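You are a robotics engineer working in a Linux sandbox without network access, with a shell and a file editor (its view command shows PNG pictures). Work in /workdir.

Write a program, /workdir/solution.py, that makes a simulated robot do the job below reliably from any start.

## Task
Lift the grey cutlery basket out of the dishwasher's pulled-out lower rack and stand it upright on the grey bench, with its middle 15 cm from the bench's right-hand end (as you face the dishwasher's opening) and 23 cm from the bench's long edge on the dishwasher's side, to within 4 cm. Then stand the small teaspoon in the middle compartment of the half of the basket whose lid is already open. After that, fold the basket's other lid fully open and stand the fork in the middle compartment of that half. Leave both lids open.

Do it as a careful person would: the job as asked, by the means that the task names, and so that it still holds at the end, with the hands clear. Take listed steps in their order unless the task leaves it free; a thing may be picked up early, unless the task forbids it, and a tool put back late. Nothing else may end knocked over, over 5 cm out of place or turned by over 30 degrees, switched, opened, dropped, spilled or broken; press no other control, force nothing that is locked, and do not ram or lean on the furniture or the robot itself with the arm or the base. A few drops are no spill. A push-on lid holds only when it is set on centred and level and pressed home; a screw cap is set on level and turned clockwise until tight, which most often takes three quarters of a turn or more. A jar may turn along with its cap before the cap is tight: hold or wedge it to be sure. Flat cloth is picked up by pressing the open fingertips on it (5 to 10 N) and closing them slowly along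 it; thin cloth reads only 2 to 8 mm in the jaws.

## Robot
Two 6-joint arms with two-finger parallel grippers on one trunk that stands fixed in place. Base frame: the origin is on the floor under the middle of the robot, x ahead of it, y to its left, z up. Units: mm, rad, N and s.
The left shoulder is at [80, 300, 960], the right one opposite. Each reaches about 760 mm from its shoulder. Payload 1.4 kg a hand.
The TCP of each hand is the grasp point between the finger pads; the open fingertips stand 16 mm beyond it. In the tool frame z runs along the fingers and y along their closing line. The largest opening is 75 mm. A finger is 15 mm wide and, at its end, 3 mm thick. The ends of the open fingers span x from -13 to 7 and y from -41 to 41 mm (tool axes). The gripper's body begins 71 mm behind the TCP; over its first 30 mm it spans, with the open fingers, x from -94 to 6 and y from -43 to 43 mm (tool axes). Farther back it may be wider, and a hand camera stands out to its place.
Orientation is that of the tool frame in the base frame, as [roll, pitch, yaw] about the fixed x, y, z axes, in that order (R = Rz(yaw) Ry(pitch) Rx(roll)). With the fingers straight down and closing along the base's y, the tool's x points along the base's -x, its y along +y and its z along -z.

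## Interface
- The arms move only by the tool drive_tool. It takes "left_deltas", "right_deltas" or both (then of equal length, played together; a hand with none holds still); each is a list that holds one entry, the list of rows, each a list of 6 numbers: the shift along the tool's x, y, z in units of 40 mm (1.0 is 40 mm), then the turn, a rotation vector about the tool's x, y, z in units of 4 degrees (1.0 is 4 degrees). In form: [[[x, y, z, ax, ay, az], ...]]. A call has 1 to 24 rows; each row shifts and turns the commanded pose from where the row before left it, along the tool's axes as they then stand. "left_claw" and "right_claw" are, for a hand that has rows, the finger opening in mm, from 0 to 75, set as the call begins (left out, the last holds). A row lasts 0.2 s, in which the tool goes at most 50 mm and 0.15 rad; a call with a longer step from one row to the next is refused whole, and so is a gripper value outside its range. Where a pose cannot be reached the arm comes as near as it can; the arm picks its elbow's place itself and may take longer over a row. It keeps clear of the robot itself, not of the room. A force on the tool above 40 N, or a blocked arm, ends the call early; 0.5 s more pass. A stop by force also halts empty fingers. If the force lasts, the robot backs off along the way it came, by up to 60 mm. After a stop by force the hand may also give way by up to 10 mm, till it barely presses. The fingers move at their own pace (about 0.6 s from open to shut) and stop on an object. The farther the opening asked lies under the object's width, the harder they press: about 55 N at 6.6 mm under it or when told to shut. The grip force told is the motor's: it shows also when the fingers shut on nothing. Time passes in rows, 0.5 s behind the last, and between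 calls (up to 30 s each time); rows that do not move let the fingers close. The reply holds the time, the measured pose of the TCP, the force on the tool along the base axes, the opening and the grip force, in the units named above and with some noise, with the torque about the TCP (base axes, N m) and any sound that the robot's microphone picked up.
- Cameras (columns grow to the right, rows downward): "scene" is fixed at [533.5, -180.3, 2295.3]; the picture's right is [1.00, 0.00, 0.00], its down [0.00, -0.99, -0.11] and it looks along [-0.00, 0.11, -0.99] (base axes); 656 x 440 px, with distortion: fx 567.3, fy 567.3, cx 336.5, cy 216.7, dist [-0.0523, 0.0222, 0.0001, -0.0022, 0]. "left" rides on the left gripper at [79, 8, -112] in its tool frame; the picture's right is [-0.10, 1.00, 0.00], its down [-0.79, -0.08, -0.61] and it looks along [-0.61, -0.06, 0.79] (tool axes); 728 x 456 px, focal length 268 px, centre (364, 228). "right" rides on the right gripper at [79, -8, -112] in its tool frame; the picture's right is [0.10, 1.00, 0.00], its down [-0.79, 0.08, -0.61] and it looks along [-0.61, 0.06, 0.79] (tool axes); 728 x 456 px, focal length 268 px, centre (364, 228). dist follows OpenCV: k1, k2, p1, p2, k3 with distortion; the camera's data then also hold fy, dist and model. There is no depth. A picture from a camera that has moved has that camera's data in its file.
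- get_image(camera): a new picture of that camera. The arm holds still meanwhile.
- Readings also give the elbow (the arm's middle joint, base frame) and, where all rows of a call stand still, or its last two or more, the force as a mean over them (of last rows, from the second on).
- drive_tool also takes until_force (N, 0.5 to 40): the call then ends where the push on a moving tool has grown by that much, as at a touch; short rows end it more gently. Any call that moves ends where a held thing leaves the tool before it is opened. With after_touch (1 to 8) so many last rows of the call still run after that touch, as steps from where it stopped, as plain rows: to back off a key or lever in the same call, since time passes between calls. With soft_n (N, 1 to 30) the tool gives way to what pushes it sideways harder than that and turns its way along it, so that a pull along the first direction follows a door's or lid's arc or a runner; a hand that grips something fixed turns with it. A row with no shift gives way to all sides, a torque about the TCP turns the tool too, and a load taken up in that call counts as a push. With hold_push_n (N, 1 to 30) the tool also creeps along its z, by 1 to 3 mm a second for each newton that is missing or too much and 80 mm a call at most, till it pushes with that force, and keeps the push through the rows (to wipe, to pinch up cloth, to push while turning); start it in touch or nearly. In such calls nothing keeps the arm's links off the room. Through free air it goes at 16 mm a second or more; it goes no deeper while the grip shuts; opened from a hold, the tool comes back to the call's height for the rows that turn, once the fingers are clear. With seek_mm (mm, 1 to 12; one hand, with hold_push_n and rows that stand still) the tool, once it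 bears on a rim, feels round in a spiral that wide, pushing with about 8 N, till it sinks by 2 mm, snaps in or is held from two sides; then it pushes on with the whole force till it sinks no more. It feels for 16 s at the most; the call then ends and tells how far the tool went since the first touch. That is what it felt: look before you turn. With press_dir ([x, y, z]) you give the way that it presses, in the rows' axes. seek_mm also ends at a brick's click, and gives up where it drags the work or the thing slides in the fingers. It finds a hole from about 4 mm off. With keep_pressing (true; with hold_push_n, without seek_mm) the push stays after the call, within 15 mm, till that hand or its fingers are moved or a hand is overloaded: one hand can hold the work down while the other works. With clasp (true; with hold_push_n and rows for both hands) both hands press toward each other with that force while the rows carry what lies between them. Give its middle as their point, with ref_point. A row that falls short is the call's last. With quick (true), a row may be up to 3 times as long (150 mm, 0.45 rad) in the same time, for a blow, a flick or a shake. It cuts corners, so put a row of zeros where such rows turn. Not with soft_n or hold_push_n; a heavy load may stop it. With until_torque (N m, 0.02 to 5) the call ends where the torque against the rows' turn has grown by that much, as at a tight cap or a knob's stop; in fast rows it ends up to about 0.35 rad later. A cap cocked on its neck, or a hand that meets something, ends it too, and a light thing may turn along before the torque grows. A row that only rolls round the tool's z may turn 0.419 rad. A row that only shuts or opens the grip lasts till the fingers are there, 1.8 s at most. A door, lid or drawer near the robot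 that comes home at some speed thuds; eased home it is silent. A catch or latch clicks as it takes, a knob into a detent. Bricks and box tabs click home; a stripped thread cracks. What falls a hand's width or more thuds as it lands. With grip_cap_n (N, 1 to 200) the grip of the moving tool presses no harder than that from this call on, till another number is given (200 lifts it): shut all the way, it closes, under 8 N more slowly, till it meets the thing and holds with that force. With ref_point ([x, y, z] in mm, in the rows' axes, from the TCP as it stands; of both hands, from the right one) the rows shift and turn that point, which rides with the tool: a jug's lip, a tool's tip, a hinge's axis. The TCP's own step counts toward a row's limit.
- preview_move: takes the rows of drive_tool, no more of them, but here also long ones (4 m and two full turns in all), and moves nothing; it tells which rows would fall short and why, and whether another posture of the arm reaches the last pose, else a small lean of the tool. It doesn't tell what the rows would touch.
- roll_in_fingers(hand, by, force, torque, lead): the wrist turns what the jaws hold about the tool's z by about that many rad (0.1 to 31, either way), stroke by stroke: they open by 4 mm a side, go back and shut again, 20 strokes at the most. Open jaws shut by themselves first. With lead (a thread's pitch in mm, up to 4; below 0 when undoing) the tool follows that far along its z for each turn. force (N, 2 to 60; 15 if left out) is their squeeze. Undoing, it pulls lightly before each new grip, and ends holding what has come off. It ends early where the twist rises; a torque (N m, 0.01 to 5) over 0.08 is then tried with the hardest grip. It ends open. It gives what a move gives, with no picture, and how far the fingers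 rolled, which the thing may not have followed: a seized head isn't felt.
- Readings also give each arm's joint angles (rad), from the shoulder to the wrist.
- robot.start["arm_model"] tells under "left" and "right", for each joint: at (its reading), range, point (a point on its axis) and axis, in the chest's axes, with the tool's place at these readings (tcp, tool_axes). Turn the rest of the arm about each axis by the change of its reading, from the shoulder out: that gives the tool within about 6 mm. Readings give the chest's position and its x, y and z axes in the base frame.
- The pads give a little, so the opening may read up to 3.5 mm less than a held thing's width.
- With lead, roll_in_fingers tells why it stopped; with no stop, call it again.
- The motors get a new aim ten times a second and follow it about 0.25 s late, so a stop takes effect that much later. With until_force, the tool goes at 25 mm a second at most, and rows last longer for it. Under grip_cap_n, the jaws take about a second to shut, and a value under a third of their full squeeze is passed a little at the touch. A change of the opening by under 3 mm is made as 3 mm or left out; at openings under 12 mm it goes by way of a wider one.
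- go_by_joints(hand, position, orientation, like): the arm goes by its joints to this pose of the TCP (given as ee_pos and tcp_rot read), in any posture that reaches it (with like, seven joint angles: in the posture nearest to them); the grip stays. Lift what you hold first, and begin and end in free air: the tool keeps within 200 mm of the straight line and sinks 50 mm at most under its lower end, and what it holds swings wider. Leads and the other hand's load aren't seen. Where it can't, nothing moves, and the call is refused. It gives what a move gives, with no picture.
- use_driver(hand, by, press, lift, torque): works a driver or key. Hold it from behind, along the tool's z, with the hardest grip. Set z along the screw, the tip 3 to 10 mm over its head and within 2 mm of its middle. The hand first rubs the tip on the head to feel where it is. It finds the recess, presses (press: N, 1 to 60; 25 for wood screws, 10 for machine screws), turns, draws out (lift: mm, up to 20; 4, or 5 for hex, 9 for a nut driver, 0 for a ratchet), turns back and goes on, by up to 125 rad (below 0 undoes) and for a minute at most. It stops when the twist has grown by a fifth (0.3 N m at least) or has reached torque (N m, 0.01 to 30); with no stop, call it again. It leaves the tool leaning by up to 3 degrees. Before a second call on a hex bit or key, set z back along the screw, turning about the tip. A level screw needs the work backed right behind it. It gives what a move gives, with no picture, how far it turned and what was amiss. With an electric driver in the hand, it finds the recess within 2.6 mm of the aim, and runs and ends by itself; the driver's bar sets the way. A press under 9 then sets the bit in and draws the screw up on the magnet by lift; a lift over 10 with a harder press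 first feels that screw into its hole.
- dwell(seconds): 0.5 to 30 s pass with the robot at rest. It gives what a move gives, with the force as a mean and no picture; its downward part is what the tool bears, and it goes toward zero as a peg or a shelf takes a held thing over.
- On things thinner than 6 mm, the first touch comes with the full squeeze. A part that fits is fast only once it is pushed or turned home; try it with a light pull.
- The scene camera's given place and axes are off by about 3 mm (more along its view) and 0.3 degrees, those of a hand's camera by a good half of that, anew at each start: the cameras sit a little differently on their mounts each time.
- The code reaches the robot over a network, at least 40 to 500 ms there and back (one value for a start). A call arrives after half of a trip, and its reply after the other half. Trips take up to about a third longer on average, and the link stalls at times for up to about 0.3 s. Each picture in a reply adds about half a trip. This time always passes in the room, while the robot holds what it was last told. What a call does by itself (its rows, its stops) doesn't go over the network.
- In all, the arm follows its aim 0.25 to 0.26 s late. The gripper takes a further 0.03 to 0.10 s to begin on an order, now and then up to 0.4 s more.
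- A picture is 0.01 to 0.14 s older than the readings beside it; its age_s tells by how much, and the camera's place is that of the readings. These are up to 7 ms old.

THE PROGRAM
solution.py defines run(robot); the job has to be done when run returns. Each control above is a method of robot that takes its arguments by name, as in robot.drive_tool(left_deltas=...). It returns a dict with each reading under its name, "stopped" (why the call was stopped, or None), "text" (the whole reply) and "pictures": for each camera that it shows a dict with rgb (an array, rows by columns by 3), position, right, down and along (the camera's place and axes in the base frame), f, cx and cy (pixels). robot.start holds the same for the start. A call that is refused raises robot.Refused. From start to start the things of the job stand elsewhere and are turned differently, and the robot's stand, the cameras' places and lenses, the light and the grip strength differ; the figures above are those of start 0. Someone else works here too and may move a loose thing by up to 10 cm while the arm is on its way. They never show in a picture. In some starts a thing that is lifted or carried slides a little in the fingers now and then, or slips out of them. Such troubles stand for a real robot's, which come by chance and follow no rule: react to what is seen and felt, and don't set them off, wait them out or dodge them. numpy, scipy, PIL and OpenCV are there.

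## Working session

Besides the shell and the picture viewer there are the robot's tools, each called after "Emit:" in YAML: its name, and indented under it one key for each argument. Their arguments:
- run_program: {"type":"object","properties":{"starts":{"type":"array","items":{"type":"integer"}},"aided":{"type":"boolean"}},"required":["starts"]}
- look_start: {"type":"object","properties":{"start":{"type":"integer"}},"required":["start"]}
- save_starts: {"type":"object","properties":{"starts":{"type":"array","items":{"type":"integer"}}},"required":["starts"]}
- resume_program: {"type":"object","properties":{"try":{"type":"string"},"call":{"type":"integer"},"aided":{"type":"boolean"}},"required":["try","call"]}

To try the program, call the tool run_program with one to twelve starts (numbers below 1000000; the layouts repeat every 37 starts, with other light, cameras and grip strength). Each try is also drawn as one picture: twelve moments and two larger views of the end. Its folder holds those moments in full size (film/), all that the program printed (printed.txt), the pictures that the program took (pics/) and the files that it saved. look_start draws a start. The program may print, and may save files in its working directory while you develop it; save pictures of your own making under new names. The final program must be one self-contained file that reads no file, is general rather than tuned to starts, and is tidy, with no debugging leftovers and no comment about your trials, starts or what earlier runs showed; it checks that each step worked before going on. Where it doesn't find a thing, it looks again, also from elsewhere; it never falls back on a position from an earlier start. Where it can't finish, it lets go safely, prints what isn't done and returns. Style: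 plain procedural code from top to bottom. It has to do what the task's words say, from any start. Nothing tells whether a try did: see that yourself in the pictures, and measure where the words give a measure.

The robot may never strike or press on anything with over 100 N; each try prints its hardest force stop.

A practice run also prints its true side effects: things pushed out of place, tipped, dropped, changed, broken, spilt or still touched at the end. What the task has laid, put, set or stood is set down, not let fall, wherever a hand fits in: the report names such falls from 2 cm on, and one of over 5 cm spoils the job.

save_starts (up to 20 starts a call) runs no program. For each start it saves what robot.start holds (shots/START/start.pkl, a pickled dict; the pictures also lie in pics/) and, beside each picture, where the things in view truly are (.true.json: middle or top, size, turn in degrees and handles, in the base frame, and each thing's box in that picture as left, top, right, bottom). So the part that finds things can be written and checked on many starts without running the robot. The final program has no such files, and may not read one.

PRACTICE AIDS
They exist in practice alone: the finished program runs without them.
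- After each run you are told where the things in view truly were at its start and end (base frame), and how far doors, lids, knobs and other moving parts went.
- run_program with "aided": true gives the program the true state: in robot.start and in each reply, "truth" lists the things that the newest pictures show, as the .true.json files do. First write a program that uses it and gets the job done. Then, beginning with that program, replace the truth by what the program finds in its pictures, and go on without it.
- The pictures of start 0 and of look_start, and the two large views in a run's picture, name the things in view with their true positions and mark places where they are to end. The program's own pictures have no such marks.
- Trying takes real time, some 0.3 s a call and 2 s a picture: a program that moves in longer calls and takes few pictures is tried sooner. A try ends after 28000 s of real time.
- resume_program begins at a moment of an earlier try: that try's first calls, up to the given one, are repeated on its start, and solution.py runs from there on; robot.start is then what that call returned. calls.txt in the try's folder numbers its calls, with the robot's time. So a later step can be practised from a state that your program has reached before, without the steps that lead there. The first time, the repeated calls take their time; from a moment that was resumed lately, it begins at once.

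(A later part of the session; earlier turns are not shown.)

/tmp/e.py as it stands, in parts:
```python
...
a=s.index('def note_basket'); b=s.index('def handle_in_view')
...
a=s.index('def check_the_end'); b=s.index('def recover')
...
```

Emit:
resume_program:
  try: "044_start3010"
  call: 71
  aided: true

```text
start 3010: the program ran to its end; ended at 380 s after 117 calls; force stops 0; side effects: none; picture: runs/046_start3010/film.png
truly, at the start (base frame, mm): cutlery basket middle [696.0, -286.0, 946.0], turned 165.0 degrees; loading bench top [1000.0, 35.0, 710.0], turned -180.0 degrees; teaspoon middle [599.0, 150.0, 717.0], turned 82.0 degrees; right basket lid middle [649.0, -274.0, 965.0], turned to -0.0 degrees (shut 0.0, open 86.0); fork middle [289.0, 130.0, 721.0], turned -168.0 degrees; steel dishwasher lower rack middle [710.0, -342.0, 880.0], slid to 525.0 (shut 0.0, open 525.0); left basket lid middle [710.0, -290.0, 1001.0], turned to 86.0 degrees (shut 0.0, open 86.0); steel dishwasher door middle [717.0, -316.0, 764.0], turned to 90.0 degrees (shut 0.0, open 90.0)
truly, at the end (base frame, mm): cutlery basket middle [330.0, -96.0, 819.0], turned -104.0 degrees; loading bench top [1000.0, 35.0, 710.0], turned -180.0 degrees; teaspoon middle [342.0, -54.0, 779.0], turned 65.0 degrees; basket middle left well top [340.0, -58.0, 713.0], turned -104.0 degrees; right basket lid middle [318.0, -143.0, 838.0], turned to -0.0 degrees (shut 0.0, open 86.0); fork middle [289.0, 130.0, 721.0], turned -168.0 degrees; left basket lid middle [334.0, -82.0, 874.0], turned to 86.0 degrees (shut 0.0, open 86.0)
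truly, parts that move: right basket lid turns from 0 (shut) to 86 (open) degrees: -0 at the start, -0 to -0 on the way, -0 at the end; steel dishwasher lower rack slides from 0 (shut) to 525 (open) mm: 525 at the start, 525 to 525 on the way, 525 at the end; left basket lid turns from 0 (shut) to 86 (open) degrees: 86 at the start, 83.5 to 86 on the way, 86 at the end; steel dishwasher door turns from 0 (shut) to 90 (open) degrees: 90 at the start, 90 to 90 on the way, 90 at the end; steel dishwasher tablet cover slides from 0 (shut) to 66 (open) mm: 66 at the start, 66 to 66 on the way, 66 at the end; steel dishwasher cover release key slides from 0 (shut) to 2 (open) mm: -0 at the start, -0 to -0 on the way, -0 at the end; steel dishwasher programme dial turns from 0 (shut) to 135 (open) degrees: 90 at the start, 90 to 90 on the way, 90 at the end
 80.26910385685731
teaspoon tracked [555.9  78.5 700.7] 81.39241793969462 0.2732374753278567
22 touch l t 223.7 p [571.7 125.6 725.5] err [ 9.1  0.1 16.7] [-0.3 -1.8  0.4] F [-0.4, -0.1, 3.5] open 50.0
sits [48.9 -8.6 24.8] [47.5  0.4 18.1]
23 pinched l t 225.5 p [570.2 124.8 725. ] err [ 7.6 -0.7 16.2] [-1.  -1.3  0.3] F [-2.6, 0.0, 2.3] open 8.2
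25 slid l t 230.2 p [460.2 187.  729.2] err [1.6 1.5 0.2] [ 0.3 -0.   0.1] F [4.2, -0.4, -2.3] open 8.2
find teaspoon [467.3 132.3 710. ] [('teaspoon', np.float64(0.46), array([467., 129.])), ('fork', np.float64(0.4), array([289., 128.])), ('teaspoon', np.float64(0.13), array([405., 159.]))]
basket off by [-0.9  6.6  0.2]
teaspoon options 12l64/-48 12l56/-48 10l74/-48 [-255.2 -255.2 -255.2]
relay teaspoon 25.099626541137695 left [303.2 282.7 710. ] -130.0 [-0.7  0.  -0.7] 0.0
teaspoon seen [464.1 130.2 708.2] 101.59768480191697
teaspoon tracked [463.6 132.6 707.5] 101.49665652576478 0.20105682029019703
49 touch l t 286.0 p [467.4 120.5 723.8] err [ 1.4 -0.3  7.7] [-0.7  0.1 -0.1] F [-5.8, 1.9, 6.5] open 49.8
sits [-12.7  -1.3  16.3] [-12.1   0.   14.6]
in hand 0.06 [0.  1.3 0.9] [-0.2 -0.3  0.8]
basket off by [-1.1  6.6  0.2]
teaspoon options 12l64/-48 12l56/-48 10l74/-48 [30. 30. 30.]
teaspoon seen [312.7 282.1 704.6] -126.28152790369083
teaspoon tracked [312.7 282.7 704.3] -126.81025709265579 0.3418362655963232
85 touch l t 337.0 p [345.2 325.  725. ] err [1.1 0.4 8. ] [-0.   0.2 -0. ] F [-4.9, -1.2, 5.5] open 50.0
sits [-53.3   0.6  20.7] [-52.3   0.   18.8]
in hand 0.62 [1.5 1.2 0.1] [-0.4 -0.  -0.6]
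basket seen [-2.4 -3.6 -0.1] [65.9 -3.6 23. ]
in hand 0.29 [ 1.1  1.4 -0. ] [ 0.1 -0.  -1.5]
basket seen [ 2.3 -3.2  1.4] [72.1 38.4 24. ]
standing 12.06292724609375 [-53.4  -7.3 137. ] 0
basket seen [ 0.6 -3.1  0. ] [72.3 52.4 24. ]
99 foot [-64.2   0.5 136.7] l t 356.9 p [337.2 -42.8 971.3] err [-0.7 -0.7 -0.9] [ 0.2 -0.  -0.3] F [1.9, -0.8, 0.5] open 7.5
102 foot [-64.6   2.6 102.7] l t 359.9 p [339.2 -42.5 937.3] err [ 1.3 -0.4  0.1] [-0.1 -0.2  0.1] F [-1.7, 0.9, -2.3] open 7.5
103 foot [-63.4   4.2  65.2] l t 361.3 p [340.2 -43.6 899.8] err [ 2.2 -1.5  2.6] [-0.3 -0.5  0.2] F [0.1, 1.4, 1.9] open 7.5
104 foot [-64.    2.9  29.6] l t 362.8 p [339.4 -42.8 864.1] err [ 1.5 -0.7  1.9] [-0.3 -0.4  0.3] F [1.1, -0.3, 2.2] open 7.5
The teaspoon slipped out of the fingers over its compartment.
112 slipped [-63.6   4.7  -1.9] l t 369.2 p [340.9 -43.3 832.6] err [0. 0. 0.] [0. 0. 0.] F [-0.4, 0.4, 1.7] open 0.0
True
```

```bash
cd /workdir && cat > dev/final.sh <<'E'
#!/bin/bash
cd /workdir; python3 - <<'P'
import glob
parts=[''.join(l for l in open(f) if not l.rstrip().endswith('#D')).strip('\n') for f in sorted(glob.glob('parts/[0-9]*.py'))]
open('solution.py','w').write('\n\n\n'.join(parts)+'\n')
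P
python3 -m py_compile solution.py
E
chmod +x dev/final.sh; dev/final.sh; wc solution.py; grep -n "#D\|show(\|_note\|\.info\|open(" solution.py; python3 -m pyflakes solution.py 2>&1 | head; awk 'length>140' solution.py | wc -l; cat > /tmp/u.py <<'E'
import ast,collections
src=open('/workdir/solution.py').read(); T=ast.parse(src)
loads=collections.Counter(n.id for n in ast.walk(T) if isinstance(n,ast.Name) and isinstance(n.ctx,ast.Load))
for n in T.body:
    if isinstance(n,(ast.FunctionDef,ast.ClassDef)):
        if not loads[n.name]: print('unused def',n.name)
    if isinstance(n,ast.Assign):
        for t in ast.walk(n):
            if isinstance(t,ast.Name) and isinstance(t.ctx,ast.Store) and not loads[t.id]: print('unused const',t.id)
for f in ast.walk(T):
    if isinstance(f,ast.FunctionDef):
        st={n.id for n in ast.walk(f) if isinstance(n,ast.Name) and isinstance(n.ctx,ast.Store)}|{a.arg for a in f.args.args}
        ld={n.id for n in ast.walk(f) if isinstance(n,ast.Name) and isinstance(n.ctx,ast.Load)}
        if st-ld-{'_'}: print(f.name,'unused',st-ld-{'_'})
import builtins
defined={n.name for n in ast.walk(T) if isinstance(n,(ast.FunctionDef,ast.ClassDef))}|{n.id for n in ast.walk(T) if isinstance(n,ast.Name) and isinstance(n.ctx,ast.Store)}|{a.arg for n in ast.walk(T) if isinstance(n,ast.arguments) for a in n.args+([n.vararg] if n.vararg else [])+([n.kwarg] if n.kwarg else [])}|set(dir(builtins))|{'np','cv2','inv','norm','least_squares','Rotation','trouble'}
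print('undefined',set(loads)-defined)
E
python3 /tmp/u.py; grep -n "print(" solution.py
```

```text
 1898 12357 93709 solution.py
1163:def is_open(half):
1266:    marks = [supposing({'basket': stand}, plan_lid, half)[0] for half in (1, -1) if not is_open(half)]
1473:    if is_open(half):
1491:        if is_open(half):
1494:            if is_open(half):
python3.13: No module named pyflakes
4
undefined set()
1805:        print('The %s slipped out of the fingers over its compartment.' % name)
1860:                print('While coming free:', trouble)
1873:            print('Setback:', trouble)
1898:    print('Not done: ' + '; '.join(step[0] for step in steps) if steps else 'Done.')
```

```bash
cd /workdir && cat parts/10_geometry.py parts/20_vision.py
```

```text
# ---------------------------------------------------------------- geometry and kinematics

def turn(axis, angle):
    """Rotation matrices about the x, y or z axis (0, 1, 2), for one angle or many."""
    c, s = np.cos(angle), np.sin(angle)
    i, j = (axis + 1) % 3, (axis + 2) % 3
    rot = np.zeros(np.shape(angle) + (3, 3))
    rot[..., axis, axis] = 1
    rot[..., i, i], rot[..., i, j], rot[..., j, i], rot[..., j, j] = c, -s, s, c
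    return rot


def spin(vector):
    return Rotation.from_rotvec(vector).as_matrix()


def spin_vector(rot):
    return Rotation.from_matrix(rot).as_rotvec()


def unit(v):
    return v / norm(v, axis=-1, keepdims=True)


def heading(v):
    return np.arctan2(v[1], v[0])


def pose_of(position, rot=np.eye(3)):
    pose = np.zeros(np.broadcast_shapes(np.shape(position)[:-1], rot.shape[:-2]) + (4, 4))
    pose[..., :3, :3], pose[..., :3, 3], pose[..., 3, 3] = rot, position, 1
    return pose


def upright(position, yaw):
    return pose_of(position, turn(2, yaw))


def shifted(pose, shift):
    """The pose moved along the base axes."""
    return pose_of(pose[..., :3, 3] + shift, pose[..., :3, :3])


def backed(poses, distance):
    """Tool poses drawn back along the fingers."""
    return poses @ pose_of([0, 0, -distance])


def raised(poses, heights):
    """Ways straight up from each of the poses."""
    return np.stack([shifted(poses, [0, 0, height]) for height in heights], -3)


def combinations(*values):
    return [grid.ravel() for grid in np.meshgrid(*values, indexing='ij')]


def apply(pose, points):
    return np.asarray(points, float) @ pose[:3, :3].T + pose[:3, 3]


def apply_each(poses, points):
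    return points @ poses[:, :3, :3].transpose(0, 2, 1) + poses[:, None, :3, 3]


def pointing(yaw, pitch, roll=0.0):
    """Tool axes with the fingers along yaw and pitched down; at no roll the camera is underneath."""
    return turn(2, yaw) @ turn(1, pitch + np.pi / 2) @ turn(2, roll)


def between(start, end, step=25.0, turn_step=0.07):
    """Poses along the straight way from start to end, the end included."""
    twist = spin_vector(end[:3, :3] @ start[:3, :3].T)
    shift = end[:3, 3] - start[:3, 3]
    count = int(max(norm(shift) / step, norm(twist) / turn_step)) + 1
    part = np.arange(1, count + 1)[:, None] / count
    return pose_of(start[:3, 3] + part * shift, spin(part * twist) @ start[:3, :3])


def bows(start, end, count, spread):
    """Ways from start to end: the straight one, then ever more bowed ones; spread is for x, y, z and yaw."""
    straight = between(start, end, 20, 0.08)
    swell = np.sin(np.linspace(0, np.pi, len(straight) + 1)[1:])[:, None]
    bow = np.random.default_rng(0).normal(size=(count, 1, 4)) * spread * np.linspace(0, 1, count)[:, None, None] * swell
    return pose_of(straight[:, :3, 3] + bow[..., :3], turn(2, bow[..., 3]) @ straight[:, :3, :3])


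def links(hand, q):
    """Tool pose, and the shoulder, elbow, wrist and hand joints, for joint angles of shape (..., 6)."""
    side = SIDE[hand]
    swing = turn(2, side * q[..., 0])
    shoulder = [60, -300 * side, 960] + swing @ [20, 0, 0]
    elbow = shoulder + swing @ turn(1, q[..., 1]) @ [0, 0, UPPER_ARM]
    wrist = elbow + swing @ turn(1, q[..., 1] + q[..., 2] - np.pi / 2) @ FOREARM
    bend = swing @ turn(1, q[..., 1] + q[..., 2] + q[..., 3] - np.pi / 2)
    knuckle = wrist + bend @ [WRIST_LINK, 0, 0]
    rot = bend @ turn(2, side * (np.pi / 2 - q[..., 4])) @ turn(0, side * q[..., 5]) @ turn(1, np.pi / 2)
    return pose_of(knuckle + rot @ HAND_LINK, rot), shoulder, elbow, wrist, knuckle, bend[..., 2]


def tool_at(hand, q):
    return links(hand, q)[0]


def joints_for(hand, pose):
    """Joint angles for tool poses of shape (..., 4, 4); NaN where the arm is too short."""
    side = SIDE[hand]
    x, y, z = np.moveaxis(pose[..., :3, 3] - pose[..., :3, :3] @ HAND_LINK - [60, -300 * side, 960], -1, 0)
    swing = np.arctan2(y, x)
    rot = turn(2, -swing) @ pose[..., :3, :3] @ turn(1, -np.pi / 2)
    yaw = np.arcsin(np.clip(rot[..., 1, 0], -1, 1))
    pitch = np.arctan2(-rot[..., 2, 0], rot[..., 0, 0])
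    rest = turn(2, -yaw) @ turn(1, -pitch) @ rot
    out, up = np.hypot(x, y) - 20 - WRIST_LINK * np.cos(pitch), z + WRIST_LINK * np.sin(pitch)
    lower = norm(FOREARM)
    cos = (out ** 2 + up ** 2 - UPPER_ARM ** 2 - lower ** 2) / (2 * UPPER_ARM * lower)
    fold = np.arccos(np.where(np.abs(cos) <= 1, cos, np.nan))
    lift = np.arctan2(out, up) - np.arctan2(lower * np.sin(fold), UPPER_ARM + lower * np.cos(fold))
    elbow = fold + np.arctan2(FOREARM[2], FOREARM[0])
    wrist = (pitch - lift - elbow + 1.5 * np.pi) % (2 * np.pi) - np.pi
    roll = np.arctan2(rest[..., 2, 1], rest[..., 1, 1])
    return np.stack([side * swing, lift, elbow, wrist, np.pi / 2 - side * yaw, side * roll], -1)


# ---------------------------------------------------------------- pictures

def camera_of(reply, name):
    """A picture with its lens and its pose, whose axes are the picture's right, down and along.

    Its light is the logarithm of its colours, with tint counting more than shade, and NaN where the hand hides the room.
    """
    picture = reply['pictures'][name]
    rgb, axes = np.asarray(picture['rgb'], np.float32), np.array([picture['right'], picture['down'], picture['along']]).T
    lens = np.array([[picture['f'], 0, picture['cx']], [0, picture.get('fy', picture['f']), picture['cy']], [0, 0, 1]])
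    light = np.log(cv2.GaussianBlur(rgb, (0, 0), 0.6) + 8)
    return {'name': name, 'rgb': rgb, 'light': 5 * light - 4 * light.mean(2, keepdims=True), 'lens': lens,
            'dist': np.array(picture.get('dist', np.zeros(5)), float), 'pose': pose_of(picture['position'], spin(spin_vector(axes)))}


def project(cam, points):
    local = apply(inv(cam['pose']), points)
    x, y = np.moveaxis(np.clip(local[..., :2] / np.maximum(local[..., 2:], 1e-3), -3, 3), -1, 0)
    k1, k2, p1, p2, k3 = cam['dist']
    r2 = x * x + y * y
    gain = 1 + r2 * (k1 + r2 * (k2 + r2 * k3))
    bent = [x * gain + 2 * p1 * x * y + p2 * (r2 + 2 * x * x), y * gain + 2 * p2 * x * y + p1 * (r2 + 2 * y * y)]
    return np.stack(bent, -1) * np.diag(cam['lens'])[:2] + cam['lens'][:2, 2]


def rays(cam, pixels):
    flat = cv2.undistortPoints(np.asarray(pixels, float).reshape(-1, 1, 2), cam['lens'], cam['dist'])[:, 0]
    return unit(np.c_[flat, np.ones(len(flat))]) @ cam['pose'][:3, :3].T


def on_level(cam, pixels, height):
    way, eye = rays(cam, pixels), cam['pose'][:3, 3]
    return eye + way * (height - eye[2]) / way[:, 2:]


def sample(image, pixels):
    """The image at a two-dimensional array of pixel places; NaN outside it."""
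    return cv2.remap(image, pixels.astype(np.float32), None, cv2.INTER_LINEAR,
                     borderMode=cv2.BORDER_CONSTANT, borderValue=(np.nan,) * 4)


def blank(cam, image, points):
    """Fills the image with NaN where the camera sees the body that the points span."""
    cv2.fillConvexPoly(image, cv2.convexHull(np.int32(project(cam, np.reshape(points, (-1, 3))))), (np.nan,) * 3)


def corners(xs, ys, zs):
    return np.transpose(combinations(xs, ys, zs))


def hide_hand(cam, tool, opening):
    """Marks the part of a hand camera's picture that shows the hand itself."""
    finger = np.array([[7, -2, 18], [7, 6, 18], [-10, -2, 18], [8, 26, -48], [8, 30, -72], [8, -2, -72], [-95, -2, -55]]) + [0, opening / 2, 0]
    for part in (finger, finger * [1, -1, 1], corners([-95, 10], [-48, 48], [-65, -150])):
        blank(cam, cam['light'], apply(tool, part))


def in_view(cam, pixels):
    return np.isfinite(sample(cam['light'], pixels[None])[0, :, 0])


def edge_misfit(cam):
    """A function that tells how far each straight edge in the picture is from running in given directions."""
    grey = np.uint8(255 * (cam['rgb'].mean(2) / 255) ** 0.7)
    ends = cv2.createLineSegmentDetector().detect(grey)[0][:, 0]
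    length = norm(ends[:, :2] - ends[:, 2:], axis=1)
    useful = (length > 18) & in_view(cam, (ends[:, :2] + ends[:, 2:]) / 2)
    ends, length = ends[useful], length[useful]
    first, second = rays(cam, ends[:, :2]), rays(cam, ends[:, 2:])
    normal, middle = unit(np.cross(first, second)), unit(first + second)

    def misfit(directions):
        error = directions @ normal.T / np.sqrt(np.maximum(1 - (directions @ middle.T) ** 2, 0.01))
        return np.take_along_axis(error, np.abs(error).argmin(-2)[..., None, :], -2)[..., 0, :]
    return misfit, length


def level_directions(cam):
    """Yaws in a quarter turn, and how much straight edge runs along or across each."""
    misfit, length = edge_misfit(cam)
    yaws = np.arange(0, 90, 0.1) * DEG
    return yaws, np.exp(-(misfit(turn(2, -yaws)[:, :2]) / 0.015) ** 2) @ length


def camera_twist(cam, yaws):
    """The small rotation that squares the picture with the room's edges, and its covariance."""
    misfit, length = edge_misfit(cam)
    room = np.vstack([turn(2, -yaw)[:2] for yaw in yaws] + [[0, 0, 1]])
    tries = np.mgrid[-9:10, -9:10, -9:10].reshape(3, -1).T * DEG
    support = np.concatenate([np.exp(-(misfit(room @ spin(part)) / 0.015) ** 2) @ length for part in np.array_split(tries, 20)])
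    fit = least_squares(lambda twist: misfit(room @ spin(twist)) * np.sqrt(length) / 0.04, tries[support.argmax()], loss='cauchy')
    return fit.x, inv(fit.jac.T @ fit.jac + np.eye(3))


# ---------------------------------------------------------------- finding the basket and the furniture

def teal_patches(cam):
    """The outlines of the teal things in the picture, as arrays of pixel places; faint or tiny ones are left out."""
    red, green, blue = cv2.split(np.log(cv2.GaussianBlur(cam['rgb'], (0, 0), 0.7) + 6))
    teal = np.minimum(green, blue + 0.4) - red
    teal = (teal - np.percentile(teal[teal < 0.16], 75)) * (blue < green + 0.34)
    nearby = cv2.dilate(teal, np.ones((5, 5)))
    fine = np.uint8(cv2.resize(teal - np.maximum(0.12, 0.3 * nearby), None, fx=2, fy=2) > 0)
    outlines = [outline[:, 0] for outline in cv2.findContours(fine, cv2.RETR_EXTERNAL, cv2.CHAIN_APPROX_NONE)[0]]
    outlines = [outline for outline in outlines if nearby[outline[:, 1] // 2, outline[:, 0] // 2].mean() > 0.17]
    least = 60 + 0.04 * max(map(cv2.contourArea, outlines), default=0)
    return [outline / 2 - 0.25 for outline in outlines if cv2.contourArea(outline) > least]


def handle_distance(points):
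    """Signed distance from points in the basket's frame to its arched handle."""
    x, y, z = np.abs(points[..., 0]), np.abs(points[..., 1]), points[..., 2]
    arch = np.abs(np.maximum(z - BAR_MIDDLE + BAR_BOW * (y / POST) ** 2, y - POST))
    across, through = x - 6.8, np.maximum(arch - 2.3, 131 - z)
    return np.hypot(np.maximum(across, 0), np.maximum(through, 0)) + np.minimum(np.maximum(across, through), 0) - 3.4


def nearest_to_handle(basket, eyes, ways):
    """For each ray, the point where it comes closest to the handle, in the basket's frame."""
    eyes, ways = apply(inv(basket), eyes)[:, None], (ways @ basket[:3, :3])[:, None]
    depth = np.sum(([0, 0, 180] - eyes) * ways, -1)
    for steps in (np.arange(-130, 131, 4), np.arange(-3, 3.1, 0.75)):
        points = eyes + (depth + steps)[..., None] * ways
        depth = depth + steps[handle_distance(points).argmin(1), None]
    return (eyes + depth[..., None] * ways)[:, 0], depth[:, 0]


def outline_rays(cam, basket, within):
    """For the teal outlines near the handle: eye, ray, outward direction and angle per pixel, one row a point."""
    rows = [np.zeros((0, 10))]
    for outline in teal_patches(cam):
        outward = unit(np.roll(outline, -4, 0) - np.roll(outline, 4, 0) + 1e-6)[:, ::-1] * [-1, 1]
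        chosen = np.flatnonzero(in_view(cam, outline + 2 * outward))[::1 + len(outline) // 400]
        if len(chosen) > 20:
            way = rays(cam, outline[chosen])
            eye, beside = np.tile(cam['pose'][:3, 3], (len(way), 1)), rays(cam, (outline + outward)[chosen]) - way
            near = handle_distance(nearest_to_handle(basket, eye, way)[0]) < within
            rows.append(np.c_[eye, way, unit(beside), norm(beside, axis=1)][near & (near.mean() > 0.3)])
    return np.vstack(rows)


def fit_basket(cam, basket, spread):
    """The basket's pose from the outline of its handle, or None.

    spread tells how far the guess may be off: along the basket's x, y and z, then about them.
    A seventh unknown is by how many pixels the light makes the handle look stouter.
    """
    rows = outline_rays(cam, basket, 2.5 * spread[0] + 10)
    if len(rows) < 60:
        return None
    bar, change, spread = pose_of([0, 0, BAR_MIDDLE]), np.zeros(7), np.r_[spread, 0.4]
    for loose in np.r_[np.geomspace(1.5 * spread[0], 0.3, 24), [0.3] * 6]:
        found = basket @ bar @ pose_of(change[:3], spin(change[3:6])) @ inv(bar)
        points, depth = nearest_to_handle(found, rows[:, :3], rows[:, 3:6])
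        pixel = np.abs(depth) * rows[:, 9]
        error = handle_distance(points) - change[6] * pixel
        normal = handle_distance(points[:, None] + 0.3 * np.eye(3)) - handle_distance(points[:, None] - 0.3 * np.eye(3))
        way, outward = rows[:, 3:6] @ found[:3, :3], rows[:, 6:9] @ found[:3, :3]
        normal = unit(normal - way * np.sum(normal * way, 1, keepdims=True) + 1e-9)
        agrees = np.sum(normal * outward, 1) > 0.6
        slope, scale = np.c_[normal, np.cross(points - bar[:3, 3], normal), pixel], np.hypot(loose, 0.7 * pixel)
        weight = 0.2 * agrees / (scale * (1 + (error / scale / 1.5) ** 2)) ** 2
        stiffness = slope.T @ (slope * weight[:, None]) + np.diag(1 / np.square(spread))
        change = change + np.linalg.solve(stiffness, slope.T @ (weight * error) - change / np.square(spread))
    close = agrees & (np.abs(error) < 0.6 + pixel)
    covered = len(np.unique(points[close, 1] // 10))
    fit_basket.info = close.mean(), change[6], covered, found  #D
    return found if close.mean() > 0.35 and covered > 13 else None


def hinge(basket, half, angle):
    """The frame of the lid of one half (+1 or -1): x runs from the hinge to the tab, z is the lid's upper face."""
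    return basket @ upright([half * HINGE[0], 0, HINGE[1]], np.pi * (half < 0)) @ pose_of([0, 0, 0], turn(1, -angle))


def grid_fits(cam, lid, shifts):
    """How well the grid of a lid fits the picture, for each of the shifts in the lid's frame."""
    ribs = [(x, y, 0, 0, 1) for x in (10, 24, 45, 58) for y in np.arange(-97.5, 98, 15)]
    bars = [(x, y, 0, 1, 0) for x in (34.3, 67.3) for y in np.arange(-90, 91, 15)]
    grid, light = np.array(ribs + bars), cam['light'].mean(2)
    across, along = 4.5 * grid[:, [3, 4, 2]], 4 * grid[:, [4, 3, 2]]
    middle, *round_it = (sample(light, project(cam, apply(lid, grid[:, :3] + shifts[:, None] + step)))
                         for step in (0, across, -across, along, -along))
    change = np.tanh(np.abs(np.array(round_it) - middle) / 0.3)
    return np.nan_to_num(change[:2].min(0) - change[2:].mean(0)).mean(1)


def lid_angle(cam, basket, half):
    """The angle at which the grid of the lid fits the picture best, and how well it fits there."""
    shifts = corners(np.linspace(-3, 3, 5), np.linspace(-4, 4, 7), [0])
    return max((grid_fits(cam, hinge(basket, half, angle), shifts).max(), angle) for angle in np.arange(-2, 92, 0.75) * DEG)[::-1]


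def lid_shift(cam, lid):
    """How far a lid that is seen from above lies from the given pose; None if its grid does not show clearly."""
    shifts = corners(np.arange(-17, 18), np.arange(-7, 8), np.arange(-18, 19))
    fits = grid_fits(cam, lid, shifts + [0, 0, LID_THICKNESS / 2])
    weights = np.maximum(fits - 0.85 * fits.max(), 0)
    print('lid shift', fits.max(), weights @ shifts / weights.sum(), np.sqrt(weights @ (shifts - weights @ shifts / weights.sum()) ** 2 / weights.sum()))  #D
    return lid[:3, :3] @ np.average(shifts, 0, weights) if fits.max() > 0.3 else None


def teal_bars(cam, line, height=0):
    """Poses at which a line of points that runs along y lies on teal, with none beside it or beyond its ends; the best first."""
    teal = np.zeros(cam['rgb'].shape[:2], np.float32)
    for outline in teal_patches(cam):
        cv2.fillPoly(teal, [np.int32(outline * 16)], 1, shift=4)
    pixels = np.argwhere(teal)[:, ::-1]
    if not len(pixels):
        return []
    middle = line[len(line) // 2]
    places = on_level(cam, np.random.default_rng(0).permutation(pixels)[:1500], height + middle[2]) - middle
    poses = upright(places[:, None], np.arange(0, 180, 4) * DEG).reshape(-1, 4, 4)
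    points = np.vstack([line, line[::2] + [26, 0, 0], line[::2] - [26, 0, 0], line[[0, -1]] + [[0, -22, 0], [0, 22, 0]]])
    weights = np.r_[np.full(len(line), 1 / len(line)), np.full(len(line) + 1, -1 / len(line)), -0.15, -0.15]
    seen = sample(cv2.GaussianBlur(teal, (0, 0), 1.5), project(cam, apply_each(poses, points)).reshape(len(places), -1, 2))
    fit, bars = np.nan_to_num(seen).reshape(len(poses), -1) @ weights, []
    while fit.max() > 0.35 and len(bars) < 5:
        best = poses[fit.argmax()]
        same = (norm(poses[:, :3, 3] - best[:3, 3], axis=1) < 100) & (np.abs(poses[:, :3, 0] @ best[:3, 0]) > 0.8)
        bars.append(pose_of(poses[same & (fit > fit.max() - 0.04), :3, 3].mean(0), best[:3, :3]))
        fit[same] = 0
    return bars


def facing(pose, axis, way):
    """The pose, turned half round if need be so that the axis has a part along the way."""
    return pose @ upright([0, 0, 0], np.pi * (pose[:3, axis] @ way < 0))


def find_dishwasher(cam):
    """Poses of the lower rack's grip (y points the way the rack is pulled out) and of the basket behind it."""
    yaws, support = level_directions(cam)
    grips = teal_bars(cam, RACK_GRIP)
    for handle in teal_bars(cam, HANDLE, RACK_FLOOR):
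        for grip in grips:
            behind, aside, _ = np.abs(apply(inv(grip), handle[:3, 3]))
            if 100 < behind < 300 and aside < 140 and abs(grip[:3, 0] @ handle[:3, 0]) < 0.5:
                off = (yaws - heading(grip[:, 1]) + np.pi / 4) % (np.pi / 2) - np.pi / 4
                washer = upright(grip[:3, 3], heading(grip[:, 1]) + off[np.argmax(support * (np.abs(off) < 7 * DEG))])
                basket = fit_basket(cam, facing(handle, 0, -handle[:3, 3]), FROM_ABOVE)
                if basket is not None:
                    return facing(washer, 1, (grip - handle)[:3, 3]), basket
    return None


def find_bench(cam, washer):
    """Pose of the bench top's corner between its right-hand end and its edge on the dishwasher's side.

    x runs along that edge and y across the bench.
    """
    yaws, support = level_directions(cam)
    off = (yaws - heading(washer[:, 0]) + np.pi / 4) % (np.pi / 2) - np.pi / 4
    rgb = cam['rgb'].copy()
    blank(cam, rgb, apply(washer, corners([-315, 315], [-500, 150], [BENCH_TOP, 820])))
    for hand in SIDE:
        blank(cam, rgb, np.array(links(hand, read_joints(hand))[2:4])[:, None] + corners(*[[-45, 45]] * 3))
    x, y = np.meshgrid(np.arange(-1000, 600, 2.0), np.arange(-600, 900, 2.0))
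    span, best, corner = BENCH_WIDTH // 2, 60, None
    for _ in range(3):
        peak = off[support.argmax()]
        support = support * (np.abs(off - peak) > 4 * DEG)
        frame = upright(washer[:3, 3] + [0, 0, BENCH_TOP], heading(washer[:, 0]) + peak)
        places = apply(frame, np.stack([x, y, 0 * x], -1))
        front = (np.abs(apply(inv(washer), places)[..., :2] - [0, 260]) < [350, 80]).all(2)
        view = cv2.GaussianBlur(sample(rgb, project(cam, places)), (0, 0), 1)
        light = np.log(view.mean(2) + 4)
        tint = (view[..., 0] - view[..., 2]) / (view.sum(2) + 12)
        unlike = np.maximum(np.abs(tint - np.nanmedian(tint[front])) / 0.14, (np.nanmedian(light[front]) - light) / 1.8)
        grey = np.clip(1.5 - 2 * unlike, 0, 1)
        end = np.nansum(grey[:, 4:] - grey[:, :-4], 0)
        edge = np.nansum((grey[4:] - grey[:-4])[:, end.argmax():], 1)
        edges = edge[:-span] - edge[span:]
        if min(end.max(), edges.max()) > best:
            best, corner = min(end.max(), edges.max()), frame @ pose_of([x[0, end.argmax() + 2], y[edges.argmax() + 2, 0], 0])
    return corner
```

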